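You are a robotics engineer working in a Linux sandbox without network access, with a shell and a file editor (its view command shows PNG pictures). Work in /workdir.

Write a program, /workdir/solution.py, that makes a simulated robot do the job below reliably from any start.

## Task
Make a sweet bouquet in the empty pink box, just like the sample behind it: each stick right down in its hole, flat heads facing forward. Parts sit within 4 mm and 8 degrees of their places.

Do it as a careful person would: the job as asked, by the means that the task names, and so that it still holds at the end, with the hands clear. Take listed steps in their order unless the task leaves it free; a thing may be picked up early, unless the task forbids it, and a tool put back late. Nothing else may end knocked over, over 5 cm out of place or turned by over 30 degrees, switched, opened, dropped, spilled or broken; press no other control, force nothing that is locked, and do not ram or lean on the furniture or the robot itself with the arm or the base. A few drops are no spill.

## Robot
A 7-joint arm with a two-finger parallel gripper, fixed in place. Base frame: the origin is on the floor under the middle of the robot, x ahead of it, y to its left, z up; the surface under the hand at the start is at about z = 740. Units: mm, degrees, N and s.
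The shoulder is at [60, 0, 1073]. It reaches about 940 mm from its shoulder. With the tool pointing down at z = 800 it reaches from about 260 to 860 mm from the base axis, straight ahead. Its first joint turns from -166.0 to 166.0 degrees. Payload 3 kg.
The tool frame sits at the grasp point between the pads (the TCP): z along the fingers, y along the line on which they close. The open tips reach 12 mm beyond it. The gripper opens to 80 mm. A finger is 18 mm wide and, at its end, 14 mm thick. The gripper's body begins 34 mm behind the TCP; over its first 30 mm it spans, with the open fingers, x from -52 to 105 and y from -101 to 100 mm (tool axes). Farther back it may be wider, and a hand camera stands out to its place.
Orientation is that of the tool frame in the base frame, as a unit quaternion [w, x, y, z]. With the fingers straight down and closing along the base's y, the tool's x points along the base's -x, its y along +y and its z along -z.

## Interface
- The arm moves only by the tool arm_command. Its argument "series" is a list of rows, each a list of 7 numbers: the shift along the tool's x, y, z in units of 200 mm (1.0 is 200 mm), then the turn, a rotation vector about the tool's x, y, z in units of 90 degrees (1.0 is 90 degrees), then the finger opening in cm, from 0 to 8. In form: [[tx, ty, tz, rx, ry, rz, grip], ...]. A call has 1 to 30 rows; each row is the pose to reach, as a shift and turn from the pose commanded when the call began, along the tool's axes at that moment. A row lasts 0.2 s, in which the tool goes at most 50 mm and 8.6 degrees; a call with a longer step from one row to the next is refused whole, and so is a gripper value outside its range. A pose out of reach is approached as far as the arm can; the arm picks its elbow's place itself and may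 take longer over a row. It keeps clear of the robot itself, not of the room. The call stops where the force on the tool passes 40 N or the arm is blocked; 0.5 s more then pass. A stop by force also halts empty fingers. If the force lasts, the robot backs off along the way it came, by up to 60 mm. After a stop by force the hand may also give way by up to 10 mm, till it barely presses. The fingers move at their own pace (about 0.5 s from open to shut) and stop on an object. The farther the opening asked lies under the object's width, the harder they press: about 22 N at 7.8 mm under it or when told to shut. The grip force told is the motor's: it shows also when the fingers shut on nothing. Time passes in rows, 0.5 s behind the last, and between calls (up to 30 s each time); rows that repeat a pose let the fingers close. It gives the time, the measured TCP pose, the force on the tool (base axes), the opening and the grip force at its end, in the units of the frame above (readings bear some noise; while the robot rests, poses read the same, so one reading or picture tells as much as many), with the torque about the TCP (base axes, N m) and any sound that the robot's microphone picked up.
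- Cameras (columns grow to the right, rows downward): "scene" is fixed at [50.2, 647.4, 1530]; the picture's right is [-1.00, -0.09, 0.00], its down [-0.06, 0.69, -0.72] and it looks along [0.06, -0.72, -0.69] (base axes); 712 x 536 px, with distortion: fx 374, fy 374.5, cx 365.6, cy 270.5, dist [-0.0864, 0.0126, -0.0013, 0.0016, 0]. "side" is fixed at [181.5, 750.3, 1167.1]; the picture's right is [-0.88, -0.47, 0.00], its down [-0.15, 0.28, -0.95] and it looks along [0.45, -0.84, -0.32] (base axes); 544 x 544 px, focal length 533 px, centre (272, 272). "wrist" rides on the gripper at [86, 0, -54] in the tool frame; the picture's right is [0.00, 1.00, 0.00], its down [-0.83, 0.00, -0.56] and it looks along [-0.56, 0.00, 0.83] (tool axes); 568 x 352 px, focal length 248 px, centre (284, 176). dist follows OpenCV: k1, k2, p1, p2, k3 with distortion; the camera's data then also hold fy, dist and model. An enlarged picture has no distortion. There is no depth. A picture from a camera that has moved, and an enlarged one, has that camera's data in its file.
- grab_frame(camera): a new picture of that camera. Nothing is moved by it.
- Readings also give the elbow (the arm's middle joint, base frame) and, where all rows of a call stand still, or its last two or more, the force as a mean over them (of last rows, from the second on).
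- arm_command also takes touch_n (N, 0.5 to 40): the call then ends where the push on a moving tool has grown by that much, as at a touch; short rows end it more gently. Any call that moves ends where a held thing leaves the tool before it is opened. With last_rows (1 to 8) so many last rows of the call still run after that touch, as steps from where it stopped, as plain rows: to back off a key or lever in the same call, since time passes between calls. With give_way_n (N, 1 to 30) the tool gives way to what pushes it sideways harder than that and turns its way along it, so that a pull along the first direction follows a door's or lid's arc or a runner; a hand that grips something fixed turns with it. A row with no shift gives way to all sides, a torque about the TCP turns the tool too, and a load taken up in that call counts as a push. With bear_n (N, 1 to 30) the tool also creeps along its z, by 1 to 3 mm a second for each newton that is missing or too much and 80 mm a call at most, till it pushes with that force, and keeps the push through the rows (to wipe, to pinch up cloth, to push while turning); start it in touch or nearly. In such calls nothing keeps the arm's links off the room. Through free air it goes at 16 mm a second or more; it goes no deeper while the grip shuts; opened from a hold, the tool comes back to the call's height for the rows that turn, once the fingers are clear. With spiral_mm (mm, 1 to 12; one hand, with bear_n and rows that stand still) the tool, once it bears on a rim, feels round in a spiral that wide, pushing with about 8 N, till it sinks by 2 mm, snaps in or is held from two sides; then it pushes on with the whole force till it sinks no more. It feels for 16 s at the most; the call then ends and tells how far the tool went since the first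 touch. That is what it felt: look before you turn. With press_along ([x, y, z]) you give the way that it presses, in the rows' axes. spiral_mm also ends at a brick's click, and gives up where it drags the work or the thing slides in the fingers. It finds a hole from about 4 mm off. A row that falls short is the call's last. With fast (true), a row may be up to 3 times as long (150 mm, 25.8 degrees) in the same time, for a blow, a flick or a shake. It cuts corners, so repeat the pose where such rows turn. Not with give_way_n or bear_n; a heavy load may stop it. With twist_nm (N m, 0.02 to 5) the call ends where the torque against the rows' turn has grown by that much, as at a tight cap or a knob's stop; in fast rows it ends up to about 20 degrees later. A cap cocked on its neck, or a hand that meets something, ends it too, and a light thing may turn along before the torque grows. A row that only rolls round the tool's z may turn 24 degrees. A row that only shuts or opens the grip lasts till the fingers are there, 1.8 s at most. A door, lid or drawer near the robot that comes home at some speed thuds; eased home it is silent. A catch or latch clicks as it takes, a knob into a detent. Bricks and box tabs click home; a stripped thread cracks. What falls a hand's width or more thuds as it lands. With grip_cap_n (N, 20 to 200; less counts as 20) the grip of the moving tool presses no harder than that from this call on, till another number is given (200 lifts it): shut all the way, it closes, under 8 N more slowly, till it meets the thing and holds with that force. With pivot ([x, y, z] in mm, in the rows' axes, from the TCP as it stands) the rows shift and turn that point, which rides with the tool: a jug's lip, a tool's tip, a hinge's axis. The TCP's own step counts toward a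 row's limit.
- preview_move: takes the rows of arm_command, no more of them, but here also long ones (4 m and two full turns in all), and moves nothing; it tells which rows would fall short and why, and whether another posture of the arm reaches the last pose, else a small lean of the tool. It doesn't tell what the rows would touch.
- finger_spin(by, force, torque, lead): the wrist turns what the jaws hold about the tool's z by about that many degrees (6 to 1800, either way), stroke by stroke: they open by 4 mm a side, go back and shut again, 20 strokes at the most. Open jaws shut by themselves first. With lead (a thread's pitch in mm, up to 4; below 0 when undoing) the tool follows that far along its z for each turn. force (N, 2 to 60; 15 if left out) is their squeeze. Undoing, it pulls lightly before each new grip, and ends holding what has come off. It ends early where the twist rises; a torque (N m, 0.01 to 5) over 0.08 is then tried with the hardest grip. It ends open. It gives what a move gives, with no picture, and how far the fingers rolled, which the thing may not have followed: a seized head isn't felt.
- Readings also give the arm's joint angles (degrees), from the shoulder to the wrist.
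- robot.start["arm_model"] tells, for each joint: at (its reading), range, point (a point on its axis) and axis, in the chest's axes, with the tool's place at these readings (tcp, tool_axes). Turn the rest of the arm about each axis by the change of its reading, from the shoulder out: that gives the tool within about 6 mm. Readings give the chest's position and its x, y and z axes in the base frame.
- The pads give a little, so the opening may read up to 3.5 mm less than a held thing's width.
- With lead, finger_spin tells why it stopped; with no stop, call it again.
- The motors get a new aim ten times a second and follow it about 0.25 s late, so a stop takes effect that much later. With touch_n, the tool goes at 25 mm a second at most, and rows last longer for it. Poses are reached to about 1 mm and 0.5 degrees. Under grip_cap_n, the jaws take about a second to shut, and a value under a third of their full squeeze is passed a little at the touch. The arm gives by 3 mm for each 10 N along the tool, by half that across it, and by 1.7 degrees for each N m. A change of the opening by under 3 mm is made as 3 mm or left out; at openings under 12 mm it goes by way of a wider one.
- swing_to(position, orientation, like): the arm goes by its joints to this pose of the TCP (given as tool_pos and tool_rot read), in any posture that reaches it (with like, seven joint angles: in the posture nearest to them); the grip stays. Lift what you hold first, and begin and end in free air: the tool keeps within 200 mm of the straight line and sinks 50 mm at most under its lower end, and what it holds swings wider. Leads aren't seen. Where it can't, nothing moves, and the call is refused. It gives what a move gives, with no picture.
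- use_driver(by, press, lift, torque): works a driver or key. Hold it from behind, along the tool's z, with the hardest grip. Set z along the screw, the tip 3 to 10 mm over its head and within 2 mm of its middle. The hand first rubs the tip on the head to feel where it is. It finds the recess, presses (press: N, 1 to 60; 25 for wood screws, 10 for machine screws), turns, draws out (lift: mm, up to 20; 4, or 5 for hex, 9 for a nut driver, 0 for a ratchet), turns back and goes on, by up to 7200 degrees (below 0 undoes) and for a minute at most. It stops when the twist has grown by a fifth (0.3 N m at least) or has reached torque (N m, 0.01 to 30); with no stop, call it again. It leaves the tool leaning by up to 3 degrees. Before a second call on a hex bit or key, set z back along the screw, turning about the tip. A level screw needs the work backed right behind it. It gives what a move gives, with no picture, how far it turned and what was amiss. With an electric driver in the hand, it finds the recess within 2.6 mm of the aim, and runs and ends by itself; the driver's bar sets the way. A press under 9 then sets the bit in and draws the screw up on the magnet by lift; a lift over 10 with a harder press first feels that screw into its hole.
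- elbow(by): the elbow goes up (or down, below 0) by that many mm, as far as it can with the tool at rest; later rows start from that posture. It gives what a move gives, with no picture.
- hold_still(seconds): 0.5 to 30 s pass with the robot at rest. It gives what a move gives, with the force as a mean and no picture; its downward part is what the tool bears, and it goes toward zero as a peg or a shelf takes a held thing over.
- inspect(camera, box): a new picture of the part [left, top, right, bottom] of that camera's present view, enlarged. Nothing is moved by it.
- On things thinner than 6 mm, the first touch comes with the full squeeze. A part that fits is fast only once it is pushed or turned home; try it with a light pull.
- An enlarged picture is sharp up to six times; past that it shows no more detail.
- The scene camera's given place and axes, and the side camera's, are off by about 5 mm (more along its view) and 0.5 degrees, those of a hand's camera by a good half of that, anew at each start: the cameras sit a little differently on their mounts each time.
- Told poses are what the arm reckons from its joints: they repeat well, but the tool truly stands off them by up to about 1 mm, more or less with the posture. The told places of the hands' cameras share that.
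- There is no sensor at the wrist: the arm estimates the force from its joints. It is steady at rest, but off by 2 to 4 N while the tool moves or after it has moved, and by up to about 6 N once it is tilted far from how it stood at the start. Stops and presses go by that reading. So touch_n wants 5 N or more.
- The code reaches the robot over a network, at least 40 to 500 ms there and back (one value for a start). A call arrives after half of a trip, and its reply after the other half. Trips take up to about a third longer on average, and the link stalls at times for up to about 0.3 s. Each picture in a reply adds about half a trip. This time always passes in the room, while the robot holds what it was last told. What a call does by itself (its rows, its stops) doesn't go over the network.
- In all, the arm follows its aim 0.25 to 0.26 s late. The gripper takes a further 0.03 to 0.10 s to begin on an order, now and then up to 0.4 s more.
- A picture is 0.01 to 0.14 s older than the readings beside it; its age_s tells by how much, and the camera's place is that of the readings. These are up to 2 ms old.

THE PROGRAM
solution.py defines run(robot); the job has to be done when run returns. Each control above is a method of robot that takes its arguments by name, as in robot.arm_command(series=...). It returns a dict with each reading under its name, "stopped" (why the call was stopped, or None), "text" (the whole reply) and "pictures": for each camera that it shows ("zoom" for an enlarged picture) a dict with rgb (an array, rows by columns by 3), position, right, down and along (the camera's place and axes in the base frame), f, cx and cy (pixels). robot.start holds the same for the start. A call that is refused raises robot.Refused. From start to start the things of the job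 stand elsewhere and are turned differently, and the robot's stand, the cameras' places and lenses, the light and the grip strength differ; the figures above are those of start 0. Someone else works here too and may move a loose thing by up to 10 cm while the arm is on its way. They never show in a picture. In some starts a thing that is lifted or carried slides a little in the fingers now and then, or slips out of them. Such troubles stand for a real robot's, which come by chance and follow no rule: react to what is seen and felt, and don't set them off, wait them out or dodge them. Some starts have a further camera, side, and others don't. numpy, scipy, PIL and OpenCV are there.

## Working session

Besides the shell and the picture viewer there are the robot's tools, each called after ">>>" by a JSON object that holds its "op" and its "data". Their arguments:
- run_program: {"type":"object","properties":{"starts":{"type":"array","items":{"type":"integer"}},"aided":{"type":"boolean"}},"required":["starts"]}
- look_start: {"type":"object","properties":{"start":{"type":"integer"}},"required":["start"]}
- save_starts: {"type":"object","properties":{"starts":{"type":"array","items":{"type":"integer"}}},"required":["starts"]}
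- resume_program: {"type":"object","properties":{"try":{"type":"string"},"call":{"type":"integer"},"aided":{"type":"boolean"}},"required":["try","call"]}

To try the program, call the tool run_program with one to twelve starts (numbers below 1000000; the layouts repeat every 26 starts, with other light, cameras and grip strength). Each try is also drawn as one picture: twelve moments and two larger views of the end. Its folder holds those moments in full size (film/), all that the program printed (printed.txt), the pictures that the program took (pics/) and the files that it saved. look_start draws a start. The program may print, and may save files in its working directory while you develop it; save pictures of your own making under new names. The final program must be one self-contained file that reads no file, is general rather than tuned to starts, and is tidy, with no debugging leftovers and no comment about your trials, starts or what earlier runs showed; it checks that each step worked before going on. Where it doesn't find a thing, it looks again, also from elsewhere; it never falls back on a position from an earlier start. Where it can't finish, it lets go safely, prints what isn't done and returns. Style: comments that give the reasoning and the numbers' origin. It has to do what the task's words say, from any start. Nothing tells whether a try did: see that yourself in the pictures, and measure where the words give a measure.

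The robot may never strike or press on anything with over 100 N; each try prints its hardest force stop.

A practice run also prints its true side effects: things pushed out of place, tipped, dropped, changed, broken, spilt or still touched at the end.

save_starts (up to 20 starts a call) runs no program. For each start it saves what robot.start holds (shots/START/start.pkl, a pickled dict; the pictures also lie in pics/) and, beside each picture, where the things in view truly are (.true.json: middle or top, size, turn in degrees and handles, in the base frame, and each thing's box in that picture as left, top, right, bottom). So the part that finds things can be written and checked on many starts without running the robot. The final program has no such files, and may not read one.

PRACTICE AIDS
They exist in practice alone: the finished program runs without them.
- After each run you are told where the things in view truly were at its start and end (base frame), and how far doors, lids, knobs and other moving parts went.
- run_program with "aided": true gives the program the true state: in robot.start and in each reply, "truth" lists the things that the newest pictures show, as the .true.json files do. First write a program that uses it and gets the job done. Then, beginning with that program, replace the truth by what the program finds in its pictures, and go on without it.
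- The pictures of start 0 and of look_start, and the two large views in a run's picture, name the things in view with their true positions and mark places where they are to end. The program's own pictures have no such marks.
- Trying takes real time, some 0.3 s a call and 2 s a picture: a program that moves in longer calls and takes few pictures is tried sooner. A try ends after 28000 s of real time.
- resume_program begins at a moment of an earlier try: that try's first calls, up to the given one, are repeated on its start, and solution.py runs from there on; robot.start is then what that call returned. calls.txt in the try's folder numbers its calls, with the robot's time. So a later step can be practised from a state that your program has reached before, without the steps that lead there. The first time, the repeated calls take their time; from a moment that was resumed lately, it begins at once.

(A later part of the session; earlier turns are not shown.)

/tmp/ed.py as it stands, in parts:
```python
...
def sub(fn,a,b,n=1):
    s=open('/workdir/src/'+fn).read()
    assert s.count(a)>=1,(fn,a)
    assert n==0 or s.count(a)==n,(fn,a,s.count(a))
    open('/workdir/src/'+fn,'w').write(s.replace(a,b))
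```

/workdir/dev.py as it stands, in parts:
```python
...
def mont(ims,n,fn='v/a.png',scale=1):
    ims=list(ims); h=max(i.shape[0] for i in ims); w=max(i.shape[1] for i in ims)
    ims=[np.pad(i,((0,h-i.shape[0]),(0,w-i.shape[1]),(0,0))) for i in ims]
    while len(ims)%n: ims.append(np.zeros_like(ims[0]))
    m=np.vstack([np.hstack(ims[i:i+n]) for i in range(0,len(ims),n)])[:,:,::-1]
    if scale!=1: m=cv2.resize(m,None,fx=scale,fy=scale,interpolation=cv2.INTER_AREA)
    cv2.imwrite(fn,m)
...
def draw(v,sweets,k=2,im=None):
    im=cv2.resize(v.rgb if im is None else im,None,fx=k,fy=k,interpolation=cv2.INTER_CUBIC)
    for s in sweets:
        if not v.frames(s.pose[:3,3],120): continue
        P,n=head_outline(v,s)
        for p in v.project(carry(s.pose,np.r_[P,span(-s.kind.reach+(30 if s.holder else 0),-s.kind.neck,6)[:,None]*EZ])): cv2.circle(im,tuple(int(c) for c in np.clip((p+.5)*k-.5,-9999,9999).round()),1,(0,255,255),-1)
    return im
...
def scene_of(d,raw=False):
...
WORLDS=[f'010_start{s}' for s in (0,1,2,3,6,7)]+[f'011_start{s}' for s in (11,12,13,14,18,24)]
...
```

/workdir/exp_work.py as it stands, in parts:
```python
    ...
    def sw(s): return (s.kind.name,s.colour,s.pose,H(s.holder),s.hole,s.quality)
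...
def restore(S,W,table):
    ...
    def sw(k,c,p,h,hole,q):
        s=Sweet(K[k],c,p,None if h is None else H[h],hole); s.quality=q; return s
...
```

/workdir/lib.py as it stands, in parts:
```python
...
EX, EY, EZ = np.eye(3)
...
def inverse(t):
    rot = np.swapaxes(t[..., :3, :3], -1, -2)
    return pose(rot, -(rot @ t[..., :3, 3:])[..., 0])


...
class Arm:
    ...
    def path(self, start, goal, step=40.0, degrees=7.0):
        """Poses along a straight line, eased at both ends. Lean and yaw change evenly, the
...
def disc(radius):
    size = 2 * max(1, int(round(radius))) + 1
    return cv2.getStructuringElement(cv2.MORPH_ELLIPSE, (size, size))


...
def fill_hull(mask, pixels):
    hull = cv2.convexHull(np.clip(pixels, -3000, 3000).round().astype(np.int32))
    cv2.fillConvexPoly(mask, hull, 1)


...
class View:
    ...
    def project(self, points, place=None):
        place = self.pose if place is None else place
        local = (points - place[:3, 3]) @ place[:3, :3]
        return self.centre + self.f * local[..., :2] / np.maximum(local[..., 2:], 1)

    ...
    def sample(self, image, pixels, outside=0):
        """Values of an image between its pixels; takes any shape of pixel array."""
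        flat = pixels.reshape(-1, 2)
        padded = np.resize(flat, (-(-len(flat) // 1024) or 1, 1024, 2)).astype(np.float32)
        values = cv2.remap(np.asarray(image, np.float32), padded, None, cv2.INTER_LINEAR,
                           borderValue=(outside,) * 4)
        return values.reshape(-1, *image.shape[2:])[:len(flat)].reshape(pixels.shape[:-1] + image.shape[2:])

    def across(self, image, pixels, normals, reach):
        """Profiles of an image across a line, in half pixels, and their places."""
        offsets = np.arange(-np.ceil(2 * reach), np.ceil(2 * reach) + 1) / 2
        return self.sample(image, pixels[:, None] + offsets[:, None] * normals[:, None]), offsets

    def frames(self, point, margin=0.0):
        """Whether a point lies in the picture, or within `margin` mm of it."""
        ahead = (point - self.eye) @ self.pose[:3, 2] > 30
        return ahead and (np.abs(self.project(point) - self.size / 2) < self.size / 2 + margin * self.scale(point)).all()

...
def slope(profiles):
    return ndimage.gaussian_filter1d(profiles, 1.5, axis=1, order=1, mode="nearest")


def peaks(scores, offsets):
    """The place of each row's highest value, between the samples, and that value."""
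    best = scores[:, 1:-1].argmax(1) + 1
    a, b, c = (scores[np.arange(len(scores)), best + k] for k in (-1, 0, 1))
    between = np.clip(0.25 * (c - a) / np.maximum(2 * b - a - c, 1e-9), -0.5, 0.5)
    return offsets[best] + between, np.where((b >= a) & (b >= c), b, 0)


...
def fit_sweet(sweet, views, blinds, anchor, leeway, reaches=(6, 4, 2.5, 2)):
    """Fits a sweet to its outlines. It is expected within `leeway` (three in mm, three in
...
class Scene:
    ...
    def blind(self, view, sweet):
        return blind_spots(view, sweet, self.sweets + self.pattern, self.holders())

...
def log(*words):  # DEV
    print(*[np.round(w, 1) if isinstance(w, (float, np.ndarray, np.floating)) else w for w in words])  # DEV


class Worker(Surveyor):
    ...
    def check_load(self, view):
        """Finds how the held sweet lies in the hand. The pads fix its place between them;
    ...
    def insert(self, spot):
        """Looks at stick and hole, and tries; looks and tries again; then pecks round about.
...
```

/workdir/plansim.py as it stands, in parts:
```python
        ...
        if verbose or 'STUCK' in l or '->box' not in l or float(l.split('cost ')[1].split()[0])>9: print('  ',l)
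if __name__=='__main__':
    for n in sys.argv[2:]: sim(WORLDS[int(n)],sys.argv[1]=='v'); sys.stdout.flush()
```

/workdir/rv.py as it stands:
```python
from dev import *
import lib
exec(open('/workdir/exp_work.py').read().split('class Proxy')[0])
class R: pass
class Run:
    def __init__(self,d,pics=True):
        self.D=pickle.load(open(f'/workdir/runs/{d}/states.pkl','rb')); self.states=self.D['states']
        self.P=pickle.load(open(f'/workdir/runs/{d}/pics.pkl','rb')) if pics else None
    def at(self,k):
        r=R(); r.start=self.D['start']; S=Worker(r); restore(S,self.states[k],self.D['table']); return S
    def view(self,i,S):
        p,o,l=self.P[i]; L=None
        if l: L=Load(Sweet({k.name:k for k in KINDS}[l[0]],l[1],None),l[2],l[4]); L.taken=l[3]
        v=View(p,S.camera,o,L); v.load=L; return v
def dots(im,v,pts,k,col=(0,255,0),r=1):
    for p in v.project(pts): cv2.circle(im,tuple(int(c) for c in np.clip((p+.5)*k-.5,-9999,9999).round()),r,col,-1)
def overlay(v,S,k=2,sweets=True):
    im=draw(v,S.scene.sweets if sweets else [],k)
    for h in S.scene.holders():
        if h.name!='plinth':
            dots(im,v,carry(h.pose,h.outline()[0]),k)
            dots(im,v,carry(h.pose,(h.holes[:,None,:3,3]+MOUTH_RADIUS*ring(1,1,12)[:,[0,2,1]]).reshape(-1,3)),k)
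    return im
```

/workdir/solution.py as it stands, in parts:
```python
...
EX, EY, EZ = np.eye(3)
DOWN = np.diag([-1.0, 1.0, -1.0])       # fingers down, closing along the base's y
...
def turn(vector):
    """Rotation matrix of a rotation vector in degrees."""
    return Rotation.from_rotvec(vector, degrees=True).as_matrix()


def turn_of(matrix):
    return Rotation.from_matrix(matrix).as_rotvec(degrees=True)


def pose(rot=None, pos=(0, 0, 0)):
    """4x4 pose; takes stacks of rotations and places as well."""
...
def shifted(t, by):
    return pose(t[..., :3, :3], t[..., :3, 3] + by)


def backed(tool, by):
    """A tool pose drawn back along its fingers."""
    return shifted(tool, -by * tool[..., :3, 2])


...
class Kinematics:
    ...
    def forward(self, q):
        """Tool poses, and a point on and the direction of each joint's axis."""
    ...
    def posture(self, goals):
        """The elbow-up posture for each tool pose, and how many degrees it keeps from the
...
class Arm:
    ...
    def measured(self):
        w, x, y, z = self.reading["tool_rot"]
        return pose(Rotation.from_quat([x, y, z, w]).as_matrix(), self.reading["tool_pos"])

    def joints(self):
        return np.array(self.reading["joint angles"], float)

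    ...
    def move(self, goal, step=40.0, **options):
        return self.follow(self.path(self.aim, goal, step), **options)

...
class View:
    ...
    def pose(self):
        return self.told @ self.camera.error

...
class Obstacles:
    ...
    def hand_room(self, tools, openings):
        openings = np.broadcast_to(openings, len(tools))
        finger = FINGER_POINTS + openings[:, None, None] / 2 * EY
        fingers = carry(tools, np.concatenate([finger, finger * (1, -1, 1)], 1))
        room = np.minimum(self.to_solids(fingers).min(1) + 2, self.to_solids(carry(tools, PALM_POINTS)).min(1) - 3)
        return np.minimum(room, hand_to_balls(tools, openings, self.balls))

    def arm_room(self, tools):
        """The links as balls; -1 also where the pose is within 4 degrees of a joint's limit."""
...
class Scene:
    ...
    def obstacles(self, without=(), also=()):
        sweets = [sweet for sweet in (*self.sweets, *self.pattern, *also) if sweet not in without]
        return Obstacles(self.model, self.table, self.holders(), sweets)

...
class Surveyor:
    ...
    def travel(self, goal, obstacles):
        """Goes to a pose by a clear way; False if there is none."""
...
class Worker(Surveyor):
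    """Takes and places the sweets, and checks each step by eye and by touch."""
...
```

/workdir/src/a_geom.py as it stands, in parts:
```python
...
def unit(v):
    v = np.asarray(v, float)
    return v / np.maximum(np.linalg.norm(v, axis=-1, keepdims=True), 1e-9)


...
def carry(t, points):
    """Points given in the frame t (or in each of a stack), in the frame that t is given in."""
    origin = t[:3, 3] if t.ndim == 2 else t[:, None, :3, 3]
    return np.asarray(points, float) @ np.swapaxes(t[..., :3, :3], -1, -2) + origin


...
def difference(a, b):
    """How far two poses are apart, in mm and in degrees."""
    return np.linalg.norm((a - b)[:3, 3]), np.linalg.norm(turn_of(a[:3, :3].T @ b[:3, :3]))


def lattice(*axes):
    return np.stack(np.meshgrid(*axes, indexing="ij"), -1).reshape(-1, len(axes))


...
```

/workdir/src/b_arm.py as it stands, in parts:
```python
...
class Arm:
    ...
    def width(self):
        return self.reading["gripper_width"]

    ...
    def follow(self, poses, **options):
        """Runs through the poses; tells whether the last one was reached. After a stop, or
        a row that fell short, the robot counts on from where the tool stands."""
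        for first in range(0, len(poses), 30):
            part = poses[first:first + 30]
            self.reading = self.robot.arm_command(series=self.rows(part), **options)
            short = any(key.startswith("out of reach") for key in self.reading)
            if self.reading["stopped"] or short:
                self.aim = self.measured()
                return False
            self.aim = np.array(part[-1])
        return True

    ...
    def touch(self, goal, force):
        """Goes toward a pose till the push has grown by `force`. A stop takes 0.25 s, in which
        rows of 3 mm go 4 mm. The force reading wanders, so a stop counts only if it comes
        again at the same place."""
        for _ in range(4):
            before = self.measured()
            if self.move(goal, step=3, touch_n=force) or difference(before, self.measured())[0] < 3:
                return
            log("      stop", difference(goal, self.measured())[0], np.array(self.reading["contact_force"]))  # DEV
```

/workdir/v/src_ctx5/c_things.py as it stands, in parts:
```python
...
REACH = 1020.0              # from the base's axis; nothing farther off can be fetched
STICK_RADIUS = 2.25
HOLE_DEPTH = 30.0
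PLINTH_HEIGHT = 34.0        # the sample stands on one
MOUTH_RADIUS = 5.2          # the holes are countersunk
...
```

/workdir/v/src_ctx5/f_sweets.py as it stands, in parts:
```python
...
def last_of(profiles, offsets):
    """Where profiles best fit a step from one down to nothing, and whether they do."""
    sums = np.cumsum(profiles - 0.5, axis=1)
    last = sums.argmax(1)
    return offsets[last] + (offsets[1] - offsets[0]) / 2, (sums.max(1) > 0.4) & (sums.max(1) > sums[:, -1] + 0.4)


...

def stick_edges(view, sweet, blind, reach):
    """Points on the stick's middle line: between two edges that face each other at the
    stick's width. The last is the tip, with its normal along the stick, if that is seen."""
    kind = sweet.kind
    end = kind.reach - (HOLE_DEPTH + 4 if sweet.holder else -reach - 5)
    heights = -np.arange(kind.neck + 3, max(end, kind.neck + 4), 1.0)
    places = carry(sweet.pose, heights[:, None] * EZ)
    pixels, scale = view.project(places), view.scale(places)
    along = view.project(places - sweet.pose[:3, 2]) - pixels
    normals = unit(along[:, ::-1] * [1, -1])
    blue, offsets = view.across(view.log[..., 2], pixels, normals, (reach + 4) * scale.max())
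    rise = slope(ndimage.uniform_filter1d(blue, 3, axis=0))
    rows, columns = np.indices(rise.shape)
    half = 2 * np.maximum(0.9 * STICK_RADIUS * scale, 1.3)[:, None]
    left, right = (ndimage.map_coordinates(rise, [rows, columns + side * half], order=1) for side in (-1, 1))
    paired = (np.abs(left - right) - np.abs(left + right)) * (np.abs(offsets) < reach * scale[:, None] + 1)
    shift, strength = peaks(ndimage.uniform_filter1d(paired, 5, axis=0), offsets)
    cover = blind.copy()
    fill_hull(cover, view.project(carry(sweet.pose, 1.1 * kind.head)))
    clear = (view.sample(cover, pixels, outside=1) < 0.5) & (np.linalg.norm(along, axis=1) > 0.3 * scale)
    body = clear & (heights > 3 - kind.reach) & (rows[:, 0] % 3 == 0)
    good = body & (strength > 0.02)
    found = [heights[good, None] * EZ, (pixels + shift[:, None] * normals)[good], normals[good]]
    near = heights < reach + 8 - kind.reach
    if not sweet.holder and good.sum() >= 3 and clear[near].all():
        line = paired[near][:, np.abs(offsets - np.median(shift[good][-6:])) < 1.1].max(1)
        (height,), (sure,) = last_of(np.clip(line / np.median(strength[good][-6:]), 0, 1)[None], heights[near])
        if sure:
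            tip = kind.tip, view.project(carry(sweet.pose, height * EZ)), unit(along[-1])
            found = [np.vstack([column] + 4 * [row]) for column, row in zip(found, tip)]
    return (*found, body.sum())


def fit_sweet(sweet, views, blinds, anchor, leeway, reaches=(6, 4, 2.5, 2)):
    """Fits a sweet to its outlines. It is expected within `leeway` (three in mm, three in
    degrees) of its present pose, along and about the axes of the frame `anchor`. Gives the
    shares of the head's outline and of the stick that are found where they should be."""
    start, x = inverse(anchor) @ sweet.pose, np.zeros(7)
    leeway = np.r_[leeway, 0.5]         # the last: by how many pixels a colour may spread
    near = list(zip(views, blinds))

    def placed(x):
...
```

View /workdir/v/a.png

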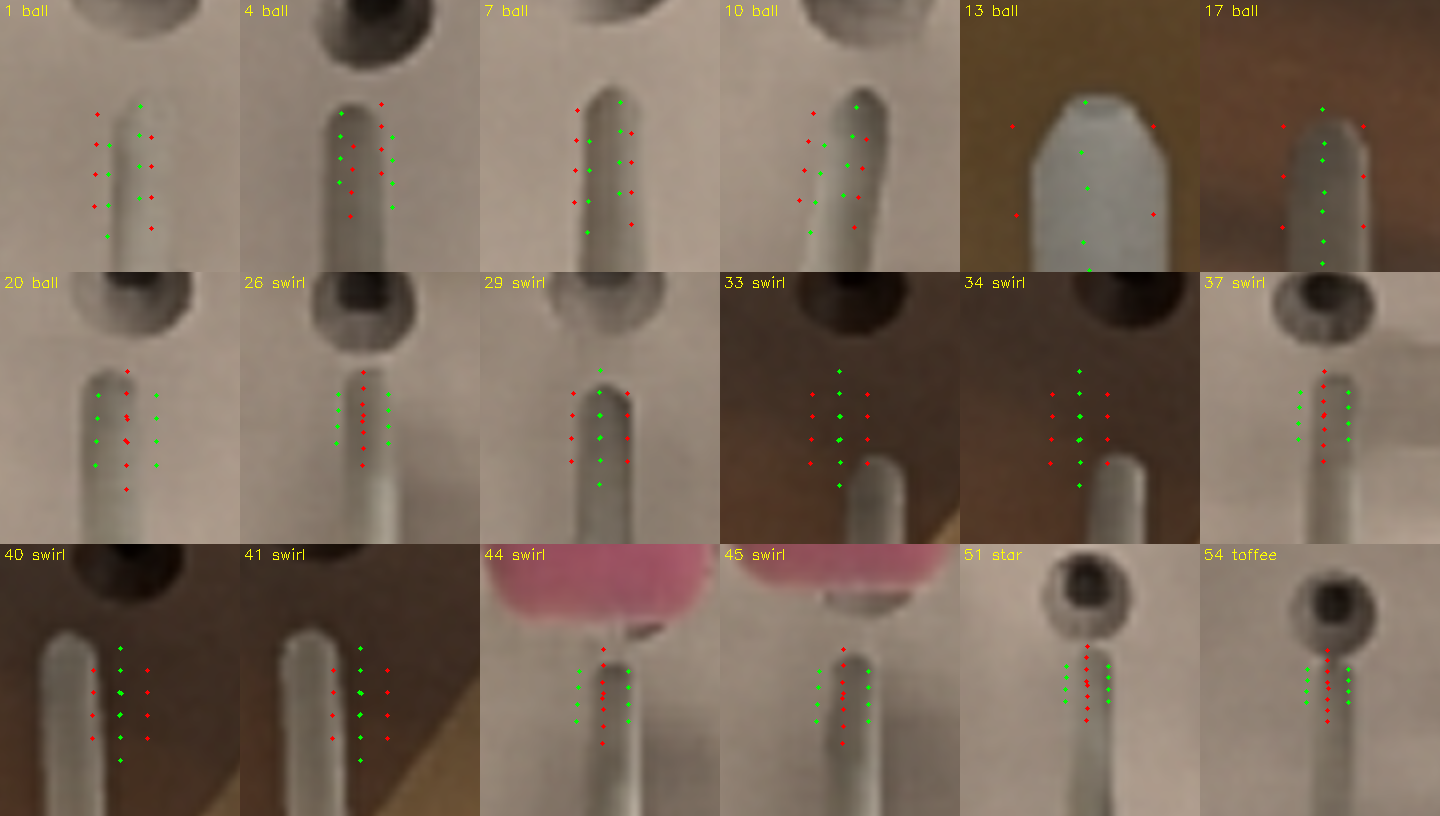

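```bash
cd /workdir; cat > exp_track.py <<'E'

def run(robot):
    np.set_printoptions(precision=1,suppress=True,linewidth=200)
    S=Worker(robot); keys=pickle.load(open('/workdir/v/keys.pkl','rb')); now=np.r_[robot.start['joint angles'],robot.start['pictures']['wrist']['rgb'].mean((0,1))]
    W=keys[min(keys,key=lambda k:np.abs(np.array(k)-now).sum())]; restore(S,dict(W,z=W['table']['z']),W['table'])
    arm=S.arm; rng=np.random.default_rng(0); ob=S.scene.obstacles(); f=open('log.txt','w')
    def e(goal): m=arm.measured(); return np.r_[(m-goal)[:3,3],turn_of(m[:3,:3]@goal[:3,:3].T)]
    n=0
    while n<14:
        g=pose(turn(np.r_[rng.normal(0,20,2),0])@turn(rng.uniform(-120,120)*EZ)@DOWN,(rng.uniform(400,750),rng.uniform(-300,300),rng.uniform(980,1050)))
        if min(ob.arm_room(np.array([g,backed(g,-60)]))[0].min(),ob.hand_room(np.array([g,backed(g,-60)]),80).min())<15 or not S.travel(g,ob): continue
        n+=1; q=arm.model.posture(g[None])[0]; elbow=arm.model.forward(q)[1][0,3]
        out=[e(g)]; robot.hold_still(seconds=1); arm.reading=robot.hold_still(seconds=0.5); out.append(e(g))
        g2=backed(g,-60); arm.move(g2,step=3,touch_n=30); out.append(e(g2))
        aim=arm.aim
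        for k in range(2):
            arm.move(shifted(arm.aim,-e(g2)[:3])); out.append(e(g2))
        print('travel',out[0],'held',out[1][:3],'touch',out[2],'corr',out[3][:3],out[4][:3],'elbow',np.array(arm.reading['elbow'])-elbow,'q',arm.joints()[:3],q[0,:3],file=f)
E
cat src/*.py exp_work.py exp_track.py > solution.py
```

```text
(no output)
```

>>> {"op": "run_program", "data": {"starts": [1]}}

```text
start 1: the program ran to its end; ended at 225 s after 87 calls; force stops 0; side effects: none; picture: runs/018_start1/film.png
truly, at the start (base frame, mm): bouquet box middle [563.0, 59.0, 762.0], turned -139.0 degrees; ball lollipop middle [521.0, 411.0, 785.0], turned -87.0 degrees; ball lollipop middle [529.0, 262.0, 785.0], turned -87.0 degrees; swirl lollipop middle [582.0, 413.0, 806.0], turned -87.0 degrees; bow pick middle [587.0, 340.0, 774.0], turned -87.0 degrees; swirl lollipop middle [589.0, 189.0, 746.0], turned -74.0 degrees; toffee pick middle [644.0, 415.0, 831.0], turned -87.0 degrees; star pick middle [647.0, 341.0, 828.0], turned -87.0 degrees; toffee pick middle [655.0, 267.0, 831.0], turned -87.0 degrees; ball lollipop middle [542.0, -108.0, 785.0], turned -90.0 degrees; ball lollipop middle [500.0, -184.0, 753.0], turned 2.0 degrees; ball lollipop middle [402.0, -288.0, 753.0], turned -16.0 degrees; swirl lollipop middle [606.0, -108.0, 806.0], turned -90.0 degrees; swirl lollipop middle [606.0, -256.0, 806.0], turned -90.0 degrees; star pick middle [665.0, -110.0, 828.0], turned -90.0 degrees; toffee pick middle [665.0, -256.0, 831.0], turned -90.0 degrees
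truly, at the end (base frame, mm): bouquet box middle [563.0, 59.0, 762.0], turned -139.0 degrees; ball lollipop middle [521.0, 411.0, 785.0], turned -87.0 degrees; ball lollipop middle [529.0, 262.0, 785.0], turned -87.0 degrees; swirl lollipop middle [582.0, 413.0, 806.0], turned -87.0 degrees; bow pick middle [587.0, 340.0, 774.0], turned -87.0 degrees; swirl lollipop middle [589.0, 189.0, 746.0], turned -74.0 degrees; toffee pick middle [644.0, 415.0, 831.0], turned -87.0 degrees; star pick middle [647.0, 341.0, 828.0], turned -87.0 degrees; toffee pick middle [655.0, 267.0, 831.0], turned -87.0 degrees; ball lollipop middle [542.0, -108.0, 785.0], turned -90.0 degrees; ball lollipop middle [500.0, -184.0, 753.0], turned 2.0 degrees; ball lollipop middle [402.0, -288.0, 753.0], turned -16.0 degrees; swirl lollipop middle [606.0, -108.0, 806.0], turned -90.0 degrees; swirl lollipop middle [606.0, -256.0, 806.0], turned -90.0 degrees; star pick middle [665.0, -110.0, 828.0], turned -90.0 degrees; toffee pick middle [665.0, -256.0, 831.0], turned -90.0 degrees
```

```bash
cd /workdir; cat runs/018_start1/log.txt
```

```text
travel [ 0.2 -0.4 -0.3 -0.  -0.2  0.1] held [ 0.  -0.  -0.2] touch [ 0.5  0.3 -0.1 -0.2 -0.1  0. ] corr [-0.6 -0.7  0.3] [-0.4  0.7  0.1] elbow [-6.1 29.   0.9] q [14.4 40.9 -4.8] [ 5.3 41.1  4.2]
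travel [-0.5  0.1  0.5  0.1 -0.1  0.2] held [ 0. -0. -0.] touch [-0.1 -0.1  0.6  0.   0.   0.2] corr [ 0.2 -0.1 -0.5] [ 0.2 -0.1 -0.5] elbow [ 4.4 -7.6  0.8] q [45.6  4.4 -7.3] [47.7  4.8 -4.7]
travel [ 0.3  0.6  0.7 -0.2 -0.1  0.1] held [0.1 0.5 0.6] touch [-0.1 -0.3 -0.1 -0.2 -0.1  0. ] corr [0.2 0.8 0.3] [ 0.3 -0.4  0.1] elbow [ 10.   25.3 -12.3] q [11.7 31.3 -6.1] [ 2.4 28.1  3. ]
travel [ 0.4  0.2 -0.   0.1 -0.2 -0. ] held [ 0.5  0.2 -0. ] touch [-0.1  0.5 -0.1  0.1  0.   0.1] corr [ 0.4 -0.   0.1] [ 0.4 -0.   0.1] elbow [ 18.5  97.8 -34.8] q [ 56.4  27.3 -55.5] [10.6 11.4 -4.5]
travel [ 0.5 -0.6  0.4 -0.  -0.   0.1] held [ 0.5 -0.6  0.4] touch [ 0.4  0.6 -0.  -0.1 -0.1 -0.1] corr [-0.2 -0.8 -0. ] [ 0.1  0.4 -0. ] elbow [37.2 -8.8 -5.8] q [ 55.3  -3.1 -48.8] [11.3 -8.5 -2.3]
travel [ 0.   0.5 -0.2  0.1  0.3  0.1] held [ 0.   0.4 -0. ] touch [ 0.2  0.2 -0.1  0.1  0.1  0.2] corr [ 0.3  0.1 -0.1] [ 0.3  0.1 -0.1] elbow [23.6 97.4 -8.4] q [ 12.   49.2 -47.7] [-22.1  43.5   2.9]
travel [ 0.2  0.1  0.5 -0.1  0.   0.1] held [ 0.4 -0.2  0.4] touch [ 0.3 -0.3 -0.2 -0.   0.1 -0. ] corr [ 0.3 -0.4  0. ] [-0.4  0.9  0. ] elbow [ 1.5 37.8 -6.3] q [ 47.3   8.8 -28.4] [8.1 5.3 6. ]
travel [ 0.2 -0.   0.5  0.1  0.2  0.2] held [0.1 0.2 0.4] touch [ 0.3 -0.2  0.1  0.   0.1 -0.2] corr [0.4 0.  0.3] [0.4 0.  0.2] elbow [ 57.7   9.1 -15.7] q [ 19.4   7.3 -31.8] [-11.8  -3.7  -1. ]
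travel [ 0.4 -0.1  0.2 -0.2 -0.1 -0.1] held [ 0.5 -0.3 -0. ] touch [ 0.3  0.2 -0.4 -0.3 -0.  -0.2] corr [ 0.4  0.1 -0.2] [-0.4 -0.3  0.1] elbow [ -3.2 -35.   -1.5] q [ 32.3 -12.2 -30. ] [-6.9 -9.7  3.7]
travel [ 0.6 -0.2  0.2 -0.1  0.1  0.1] held [ 0.4 -0.2  0.1] touch [-0.5 -0.5  0.4 -0.1  0.2 -0.1] corr [0.8 0.2 0.3] [-0.2  0.5 -1. ] elbow [ 46.5 -16.   -4.6] q [ 39.7  -6.2 -31.7] [  0.9 -13.1   3.4]
travel [ 0.2 -0.5  0.2  0.2  0.1 -0. ] held [ 0.2 -0.4  0.2] touch [ 0.2  0.3 -0.1  0.1  0.1 -0.1] corr [ 0.1 -0.8 -0.3] [0.4 0.3 0.9] elbow [ 0.6 19.3 -1.3] q [ 33.5   9.6 -29.9] [ 7.8  8.1 -1.8]
travel [ 0.3 -0.5  0.2  0.2 -0.1 -0.1] held [ 0.3 -0.2  0.2] touch [ 0.3  0.1  0.8  0.2 -0.1 -0. ] corr [ 0.1  0.1 -0.4] [ 0.2  0.1 -0.3] elbow [ 55.2  45.8 -36.6] q [  6.   30.8 -27.6] [-19.1  19.4   0. ]
travel [-0.1 -0.6 -0.4  0.   0.1 -0.2] held [ 0.1 -0.3  0.2] touch [-0.   0.5  0.5  0.   0.1 -0.2] corr [-0.1 -0.6 -0.3] [ 0.1  0.5 -0.5] elbow [-1.3 39.   0.7] q [ 13.1  31.7 -18.3] [-2.9 31.3  0.6]
travel [-0.3  0.3  0.4  0.1  0.2 -0. ] held [-0.2 -0.1  0.3] touch [ 0.1 -0.3  0.2  0.1  0.2  0.1] corr [ 0.1 -0.3  0.2] [-0.   0.5 -0.2] elbow [ 4.7 47.9 -4. ] q [ 34.3  14.2 -42.2] [-7.6 10.8  1.1]
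```

```bash
cd /workdir; cat > /tmp/t.py <<'E'
import sys; sys.path.insert(0,'/workdir')
from rv import *
r=Run('017_start10',False); S=r.at(0); M=S.arm.model
for k,w in enumerate(r.states):
    q=np.array(w['reading']['joint angles']); qm,sl=M.posture(w['aim'][None]); e=M.forward(qm)[1][0]
    print(k,q,qm[0],np.array(w['reading']['elbow'])-e[3])
print(M.low,M.high)
for d in WORLDS:
    sc,W=scene_of(d); print(d[9:],[round(o-n@np.array([60,0,0])) for n,o in sc.table.walls],end='; ')
E
python3 /tmp/t.py
```

```text
0 [-12.  -40.3  -3.6 151.6  -2.5  68.6 -13.9] [-16.  -40.2  -0.  151.6   0.   68.6 -16. ] [ -4.2 -14.8  -0.2]
1 [ 35.4   6.8 -35.8 150.9  -7.8   9.7  24.5] [  0.7   5.7  -3.8 150.1 -23.2  10.8  36.1] [-1.1 24.8 -0.2]
2 [  16.    24.6   -9.   113.    -4.8   55.3 -122.3] [   9.    24.5   -1.7  112.8   -8.3   55.5 -119.9] [-2.7 14.1 -0.2]
3 [  11.4   -0.6  -19.3  155.6   90.1   15.4 -106.7] [ -12.5   -0.6    4.7  155.6   90.2   15.6 -106.5] [ 0.9 -1.5  0.2]
4 [-15.4   8.5  12.4 138.3 -13.7  40.5 114.9] [ -1.    8.2  -1.8 138.5 -10.6  40.1 112.7] [ -0.6 -11.    0.3]
5 [-53.8   2.7  -7.2 139.8  17.7  62.9 -32.6] [-63.3   2.4   2.4 140.   17.2  62.9 -32.1] [ 2.8 -0.2  0. ]
6 [ -87.4   27.9   46.1  132.5   59.1   28.5 -130.1] [ -57.3   20.6   14.9  131.    73.1   39.9 -137.1] [-50.  -49.9 -14.7]
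7 [-21.5  -6.2   1.4 129.2  27.4  69.6   8.8] [-23.9  -6.5   4.  129.4  27.4  69.4   8.9] [ 0.3 -2.5 -0.2]
8 [  2.4  20.5   1.7 114.   -9.8  54.2 -32.9] [  5.6  20.5  -1.7 113.9  -8.4  54.1 -33.8] [ 0.8 -5.9  0.1]
9 [ 19.4   1.  -25.5 148.5 -21.4  17.8  60.9] [ -3.6   0.9  -2.7 148.3 -22.5  18.   61.8] [0.2 2.2 0.4]
10 [ 14.1   4.1 -21.2 139.3   7.8  34.7 -56.1] [ -8.    3.7   0.8 139.6   5.4  34.3 -54.4] [0.9 8.1 0.1]
11 [ 11.5   9.2 -35.9 139.2  36.1  27.8 -85.7] [-29.5   7.3   4.5 140.1  24.6  25.  -77.5] [15.3 30.1 -1.8]
12 [ 14.3  -2.4 -27.7 148.9  21.2  27.4 -75.7] [-15.9  -2.    2.8 148.7  23.3  27.8 -76.9] [-2.3 -7.5  0.5]
13 [ 26.1  12.9 -52.3 136.   44.7  36.1 -90.4] [-31.4   7.7   5.  137.2  28.1  30.8 -79.3] [26.9 52.6 -5. ]
14 [ 39.6 -31.7 -32.5 153.2 -56.7  50.4 -42.8] [  7.9 -27.1  -3.  155.2 -40.3  39.2 -54.3] [ 15.1 -88.1 -13.9]
15 [ 26.7  30.9 -25.3  95.1   1.6  69.6 -40.7] [  6.8  28.7  -1.8  94.7 -10.6  70.6 -33.4] [-4.3 45.6 -4.6]
16 [ 24.4  17.7 -25.8 113.1   1.7  57.2 -44.7] [  1.3  16.1  -1.3 112.8  -6.9  57.6 -38.9] [ 0.1 34.1 -1.6]
17 [ 20.4   7.7 -27.1 128.    5.4  45.2 -53.5] [ -6.6   7.1   0.1 127.6   0.5  45.6 -50.4] [ 1.3 18.8 -0.3]
18 [  5.4  -5.6 -26.4 147.   24.8  32.9  95.4] [-24.3  -4.8   3.5 146.3  28.9  34.4  92.4] [ -6.9 -13.8   0.5]
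19 [ 13.9 -27.2  -8.6 154.8 -43.7  41.1 -51.5] [  7.9 -27.   -3.  155.2 -40.3  39.2 -54.4] [  2.  -15.2  -0.7]
20 [ 55.4 -30.3 -45.6 144.4 -51.2  61.6 -29.5] [  8.8 -21.1  -3.3 146.7 -29.8  48.6 -44.7] [  22.1 -113.4  -22.2]
21 [ 55.4 -30.3 -45.6 144.4 -51.2  61.6 -29.5] [  8.8 -21.1  -3.3 146.7 -29.8  48.6 -44.7] [  22.1 -113.4  -22.2]
[-164.  -99. -164.    6. -164.  -33. -209.] [164.  99. 164. 174. 164. 179. 119.]
0 [970, 565, 930]; 1 [970, 415, 1280]; 2 [975, 410, 1295]; 3 [1037, 472, 1218]; 4 [970, 415, 1150]; 5 [1080, 419, 1087]; 6 [1037, 518, 1002]; 7 [1034, 422, 1271]; 8 [1083, 422, 1090]; 9 [1083, 571, 1115]; 10 [970, 515, 985]; 11 [1037, 567, 869]; 12 [970, 615, 1075]; 13 [970, 615, 1095]; 14 [965, 515, 1140]; 15 [1030, 422, 1105]; 16 [970, 565, 1150]; 17 [1087, 521, 1083]; 18 [970, 515, 985]; 19 [970, 565, 1145]; 20 [1087, 521, 1048]; 21 [1034, 369, 1327]; 22 [970, 615, 1090]; 23 [1087, 521, 1101]; 24 [1041, 472, 1225]; 25 [1041, 478, 1222]; 
```

```bash
cd /workdir; python3 - <<'E'
from ed import sub
sub('a_geom.py','''def lattice(''','''def between(a, b, share):
    return pose(turn(share * turn_of(b[:3, :3] @ a[:3, :3].T)) @ a[:3, :3], (a + share * (b - a))[:3, 3])


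def lattice(''')
sub('b_arm.py','''        """Runs through the poses; tells whether the last one was reached. After a stop, or
        a row that fell short, the robot counts on from where the tool stands."""''','''        """Runs through the poses; tells whether the last one was reached. After a stop, or
        a row that fell short, the robot counts on from about where the tool stands. What is
        wrong with that guess is worked off over the next readings, each good to 0.5 mm."""''')
sub('b_arm.py','''            self.aim = np.array(part[-1])
''','''            self.aim = between(part[-1], self.measured(), 0.35)
''')
sub('b_arm.py','''            before = self.measured()
            if self.move(goal, step=3, touch_n=force) or difference(before, self.measured())[0] < 3:
                return
''','''            start, way = self.aim, unit((goal - self.aim)[:3, 3])
            if self.move(goal, step=3, touch_n=force):
                return
            gained = (self.aim - start)[:3, 3] @ way
            self.aim = pose(goal[:3, :3], start[:3, 3] + gained * way)      # a touch ends on the row's line
            if gained < 3 or difference(self.aim, goal)[0] < 3:
                return
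''')
s=open('src/f_sweets.py').read()
a=s.index('def stick_edges'); b=s.index('def fit_sweet')
s=s[:a]+'''def stick_edges(view, sweet, blind, reach):
    """Points on the stick's middle line: between two edges that face each other at the
    stick's width. The last is the tip, with its normal along the stick, if that is seen."""
    kind = sweet.kind
    ray = unit(carry(sweet.pose, kind.tip) - view.eye) @ sweet.pose[:3, :3]
    play = min((reach + 5) / max(np.hypot(*ray[:2]), 0.3), (kind.reach - kind.neck) / 2)     # foreshortened
    end = kind.reach - (HOLE_DEPTH + 4 if sweet.holder else -play)
    heights = -np.arange(kind.neck + 3, max(end, kind.neck + 4), 1.0)
    places = carry(sweet.pose, heights[:, None] * EZ)
    pixels, scale = view.project(places), view.scale(places)
    along = view.project(places - sweet.pose[:3, 2]) - pixels
    normals = unit(along[:, ::-1] * [1, -1])
    blue, offsets = view.across(view.log[..., 2], pixels, normals, (reach + 4) * scale.max())
    rise = slope(ndimage.uniform_filter1d(blue, 3, axis=0))
    rows, columns = np.indices(rise.shape)
    half = 2 * np.maximum(0.9 * STICK_RADIUS * scale, 1.3)[:, None]
    left, right = (ndimage.map_coordinates(rise, [rows, columns + side * half], order=1) for side in (-1, 1))
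    paired = (np.abs(left - right) - np.abs(left + right)) * (np.abs(offsets) < reach * scale[:, None] + 1)
    shift, strength = peaks(ndimage.uniform_filter1d(paired, 5, axis=0), offsets)
    cover = blind.copy()
    fill_hull(cover, view.project(carry(sweet.pose, 1.1 * kind.head)))
    clear = (view.sample(cover, pixels, outside=1) < 0.5) & (np.linalg.norm(along, axis=1) > 0.3 * scale)
    body = clear & (heights > 3 - kind.reach) & (rows[:, 0] % 3 == 0)
    good = body & (strength > 0.02)
    found = [heights[good, None] * EZ, (pixels + shift[:, None] * normals)[good], normals[good]]
    near = clear & (heights < play - kind.reach)
    lead = np.flatnonzero(clear & (strength > 0.02) & (heights > play - 3 - kind.reach))[-12:]
    if not sweet.holder and len(lead) >= 4 and near.any() and np.ptp(heights[near]) < near.sum():
        line = paired[near][:, np.abs(offsets - np.median(shift[lead])) < 1.1 + 0.2 * reach].max(1)
        (height,), (sure,) = last_of(np.clip(line / np.median(strength[lead]), 0, 1)[None], heights[near])
        if sure:    # seen aslant, the stick ends in the rim of its chamfered tip
            tip = kind.tip + TIP_RADIUS * np.sign(ray[2]) * unit(ray * (1, 1, 0))
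            tip = tip, view.project(carry(sweet.pose, height * EZ)), unit(along[-1])
            found = [np.vstack([column] + 4 * [row]) for column, row in zip(found, tip)]
    return (*found, body.sum())


'''+s[b:]
open('src/f_sweets.py','w').write(s)
sub('c_things.py','''STICK_RADIUS = 2.25
''','''STICK_RADIUS = 2.25
TIP_RADIUS = 1.7
''')
E
cat > inhand.py <<'E'
import sys; sys.path.insert(0,'/workdir')
from rv import *
def go(d,only=None):
    r=Run(d); ims=[]
    for i,p in enumerate(r.P):
        if p[2] and (not only or i in only):
            S=r.at(max(k for k,w in enumerate(r.states) if w['pics']<=i)); v=r.view(i,S); L=v.load; S.arm.load=L; S.arm.reading=dict(gripper_width=L.width)
            print(i,L.sweet.kind.name,end=''); S.check_load(v); sw=L.sweet; sw.pose=v.tool@L.grip
            tip=carry(sw.pose,sw.kind.tip); c=v.project(tip); k=6
            if not v.frames(tip,-3): continue
            im=cv2.resize(v.rgb,None,fx=k,fy=k,interpolation=cv2.INTER_CUBIC)
            pts,px,nr,n=stick_edges(v,sw,cv2.dilate(v.fingers,disc(3)),2)
            for q in px: cv2.circle(im,tuple(((q+.5)*k).astype(int)),2,(255,0,0),-1)
            dots(im,v,tip[None],k,(0,255,0),3)
            im=np.pad(im,((200,200),(200,200),(0,0))); x,y=((c+.5)*k+200).astype(int)
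            im=im[y-90:y+130,x-75:x+75].copy(); cv2.putText(im,f'{i} {sw.kind.name}',(3,15),0,.5,(255,255,0),1); ims.append(im)
    return ims
if __name__=='__main__': mont(sum([go(d) for d in sys.argv[1:]],[]),9)
E
python3 inhand.py 017_start10 017_start1
```

```text
1 ball   load 1 0 164.3 head [0.2 0.2 0.3] turn [-1.   0.   0.5] tip [0.2 1.4 0.2] w 27.1
4 ball   load 1 0 142.9 head [ 0.2 -0.   0.2] turn [ 0.6  0.5 -0. ] tip [ 0.8 -0.7  0.2] w 27.1
7 ball   load 1 0 174.4 head [0.4 0.1 0.2] turn [-0.3  0.3  0.1] tip [0.8 0.5 0.1] w 27.1
10 ball   load 1 0 118.5 head [0.9 0.  0.5] turn [-0.3  1.   0.1] tip [2.  0.4 0.2] w 27.1
13 ball   load 1 0 167.1 head [0.4 0.  0.4] turn [-0.1  0.7  0.5] tip [ 0.4  0.6 -0.4] w 27.1
17 ball   load 1 0 186.7 head [-0.1  0.1  0.1] turn [-0.2 -0.4  0.2] tip [-0.4  0.4  0.4] w 27.1
20 ball   load 1 0 159.1 head [ 0.5 -0.1  0.4] turn [0.9 0.3 0. ] tip [ 0.9 -1.1  0.3] w 27.1
26 swirl   load 1 0 162.5 head [0.4 0.1 0.3] turn [-0.6  0.   0.2] tip [0.5 1.1 0.3] w 12.0
29 swirl   load 1 0 169.6 head [0.6 0.1 0.6] turn [-0.3 -0.7  0.1] tip [-0.6  0.6  0.9] w 40.0
33 swirl   load 1 0 141.7 head [0.2 0.1 0.2] turn [-1.6 -0.5  0.8] tip [-0.6  3.2  0.4] w 40.0
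34 swirl   load 1 0 141.7 head [0.2 0.2 0.2] turn [-1.7 -0.5  0.9] tip [-0.7  3.4  0.4] w 40.0
37 swirl   load 1 0 175.0 head [0.3 0.1 0.2] turn [-0.2  0.1  0.8] tip [0.5 0.5 0.2] w 12.0
40 swirl   load 1 0 162.8 head [ 0.6 -0.2  0.3] turn [ 1.8  0.6 -1.2] tip [ 1.6 -3.7 -0. ] w 40.0
41 swirl   load 1 0 156.7 head [ 0.8 -0.2  0.4] turn [ 1.7  0.8 -1.1] tip [ 2.1 -3.6 -0.1] w 40.0
44 swirl   load 1 0 176.8 head [0.2 0.  0.2] turn [-0.2 -0.3  0.3] tip [-0.3  0.4  0.2] w 12.0
45 swirl   load 1 0 181.5 head [0.2 0.  0.2] turn [-0.1  0.   0.4] tip [0.2 0.2 0.2] w 12.0
51 star   load 1 0 190.9 head [-0.1  0.1  0.1] turn [-0.3 -0.4  0.4] tip [-1.   0.9  0.1] w 12.0
54 toffee   load 1 0 157.2 head [-0.1  0.   0. ] turn [-0.2 -0.1  0. ] tip [-0.4  0.6  0. ] w 14.0
57 toffee   load 1 0 163.0 head [0. 0. 0.] turn [0.5 0.1 0.6] tip [ 0.2 -1.1  0. ] w 14.0
60 star   load 1 0 172.7 head [-0.1  0.1  0. ] turn [-0.3 -0.2  0.4] tip [-0.7  0.9  0. ] w 12.0
63 toffee   load 1 0 132.5 head [ 0.1 -0.   0.1] turn [0.  0.  0.3] tip [ 0.2 -0.1  0.1] w 14.0
69 bow   load 1 0 172.1 head [-0.3  0.1 -0.1] turn [-0.6 -1.1  0.4] tip [-1.1  0.6  0.1] w 45.0
1 ball   load 1 0 159.5 head [0.6 0.1 0.5] turn [-0.8 -0.1 -0. ] tip [0.4 1.  0.5] w 27.1
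7 ball   load 1 0 145.2 head [0.1 0.  0.3] turn [ 0.   0.1 -0.1] tip [ 0.2 -0.   0.3] w 27.1
10 ball   load 1 0 194.6 head [0.7 0.  0.5] turn [ 0.1  0.6 -0.1] tip [ 1.3 -0.2  0.4] w 27.1
```

View /workdir/v/a.png

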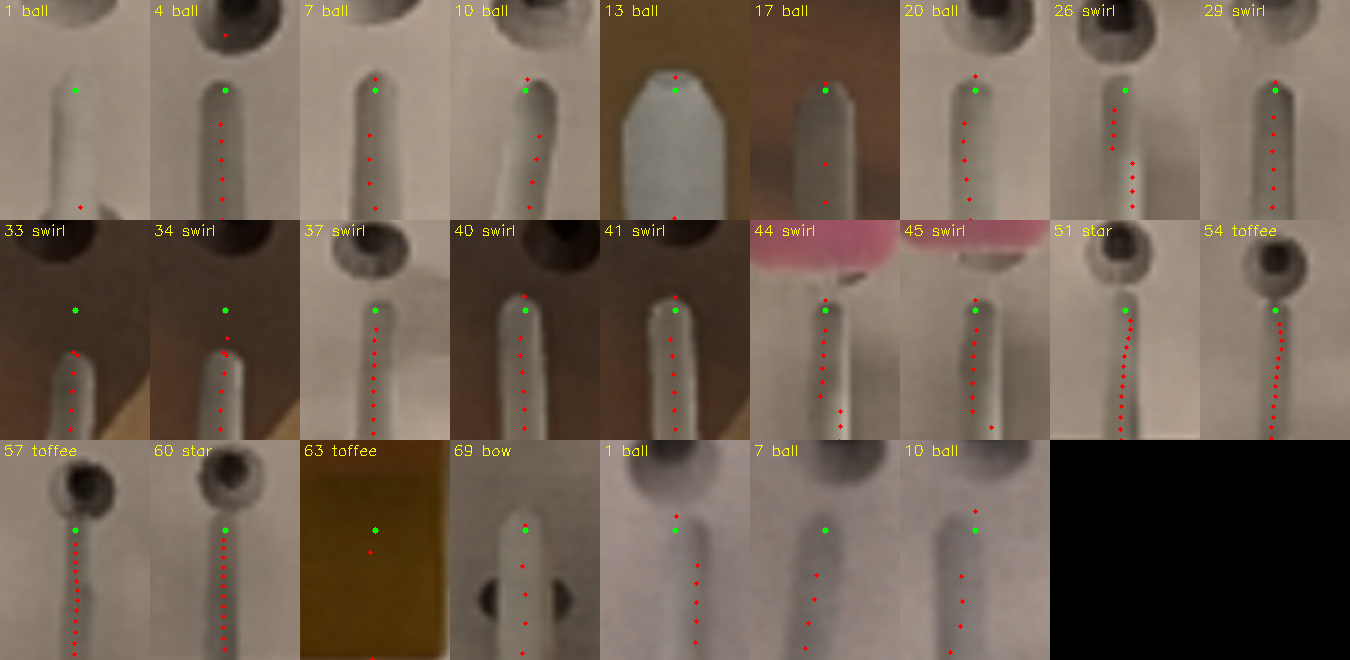

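```bash
cd /workdir; cat > /tmp/t.py <<'E'
import sys; sys.path.insert(0,'/workdir')
from rv import *
r=Run('017_start10'); ims=[]
for i in (33,40,7,54):
    S=r.at(max(k for k,w in enumerate(r.states) if w['pics']<=i)); v=r.view(i,S); load=v.load; sweet=load.sweet; blind=cv2.dilate(v.fingers,disc(3))
    slides = lattice((0, -6, 6), [0], (0, -6, 6), (0, -10, 10)); res=[]; t=time.time()
    for slide in slides[np.argsort(np.count_nonzero(slides, axis=1), kind="stable")[:19]]:
        sweet.pose = v.tool @ pose(turn(slide[3] * EY), slide[:3]) @ load.taken
        sh=fit_sweet(sweet,[v],[blind],v.tool,(5,.4,5,3,8,4)); g=inverse(v.tool)@sweet.pose
        res.append((sum(sh),sh,slide,g))
    print(i,time.time()-t)
    for s,sh,slide,g in res[:1]+sorted(res,key=lambda e:-e[0])[:5]: print('  ',np.array(sh)*100,slide,'head',(g-load.taken)[:3,3],turn_of(g[:3,:3]@load.taken[:3,:3].T),'tip',carry(g,sweet.kind.tip)-carry(load.taken,sweet.kind.tip))
    sweet.pose=v.tool@load.taken; ims.append(draw(v,[sweet],2)[100:704,400:740]); sweet.pose=v.tool@max(res,key=lambda e:e[0])[3]; ims.append(draw(v,[sweet],2)[100:704,400:740])
mont(ims,4)
E
python3 /tmp/t.py
```

```text
33 0.8700151443481445
   [ 85.7 116.7] [0 0 0 0] head [-2.   0.1  3.6] [-1.6 -4.1  0.5] tip [-8.9  3.1  5.2]
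   [ 92.9 116.7] [-6  0  0  0] head [-3.4  0.1  4.5] [-1.7 -3.4  0. ] tip [-9.1  3.1  5.8]
   [ 92.9 116.7] [ -6   0   0 -10] head [-3.   0.2  4.3] [-1.7 -3.8 -0.1] tip [-9.6  3.1  5.8]
   [ 92.9 116.7] [-6  0 -6  0] head [-2.4 -0.   3.6] [-1.9 -3.6 -0.2] tip [-8.5  3.1  5. ]
   [ 92.9 116.7] [-6  0  6  0] head [-4.2  0.2  5.1] [-1.6 -2.7  0.2] tip [-8.8  3.1  6.2]
   [ 92.6 116.7] [6 0 6 0] head [-1.2  0.3  3.5] [-1.4 -4.6  0.8] tip [-9.   3.1  5.2]
40 0.7721269130706787
   [ 85.7 116.7] [0 0 0 0] head [-0.7 -0.1  3.5] [ 1.9  0.9 -1.4] tip [ 0.8 -4.1  3. ]
   [ 92.9 116.7] [-6  0  0 10] head [-2.5  0.   4.5] [ 2.   1.9 -1.6] tip [ 0.7 -4.2  3.5]
   [ 89.3 116.7] [-6  0  0  0] head [-2.3 -0.   4.4] [ 2.   1.8 -1.6] tip [ 0.6 -4.2  3.5]
   [ 85.7 116.7] [0 0 0 0] head [-0.7 -0.1  3.5] [ 1.9  0.9 -1.4] tip [ 0.8 -4.1  3. ]
   [ 85.7 116.7] [ 0  0  0 10] head [-1.3 -0.1  3.8] [ 1.9  1.3 -1.6] tip [ 1.  -4.1  3.1]
   [ 85.7 116.7] [0 0 6 0] head [-1.5 -0.3  4.1] [ 1.8  1.2 -1.5] tip [ 0.4 -4.   3.5]
7 0.9295058250427246
   [ 80.8 128.6] [0 0 0 0] head [-0.6  0.1  3. ] [-0.4 -0.3  0.1] tip [-0.9  0.5  3.1]
   [ 84.6 126.7] [-6  0  6  0] head [-5.1  0.1  6.2] [-0.2  3.3 -0.1] tip [-1.6  0.2  5.1]
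   [ 80.8 128.6] [0 0 0 0] head [-0.6  0.1  3. ] [-0.4 -0.3  0.1] tip [-0.9  0.5  3.1]
   [ 80.8 126.7] [-6  0  0  0] head [-3.7  0.   4.9] [-0.2  2.6 -0. ] tip [-0.9  0.2  4. ]
   [ 76.9 128.6] [0 0 6 0] head [-2.3  0.   4.3] [-0.2  1.   0.1] tip [-1.2  0.3  4. ]
   [ 73.1 128.6] [-6  0  0 10] head [-4.4  0.1  5.1] [-0.3  3.4 -0.1] tip [-0.8  0.3  4. ]
54 0.8795442581176758
   [ 61.5 100. ] [0 0 0 0] head [-0.6  0.   0.4] [-0.1 -0.8 -0.4] tip [-2.5  0.3  0.4]
   [ 67.9 110.7] [0 0 6 0] head [-0.3  0.2  4.2] [-0.5  3.4  0.4] tip [8.1 1.3 3.9]
   [ 66.7 107.1] [ 0  0  6 10] head [-2.   0.1  4.9] [-0.5  4.1  0.2] tip [8.  1.3 4.5]
   [ 61.5 110.7] [ 0  0  0 10] head [-0.3  0.1  1. ] [-0.5  4.  -0.4] tip [9.5 1.2 0.7]
   [75.  92.6] [-6  0  6  0] head [-5.8 -0.   5.1] [-0.1 -0.1  0.2] tip [-5.9  0.3  5.1]
   [ 53.8 110.3] [-6  0  0 10] head [-4.3  0.1  1.7] [-0.5  5.6  0. ] tip [9.6 1.2 1. ]
```

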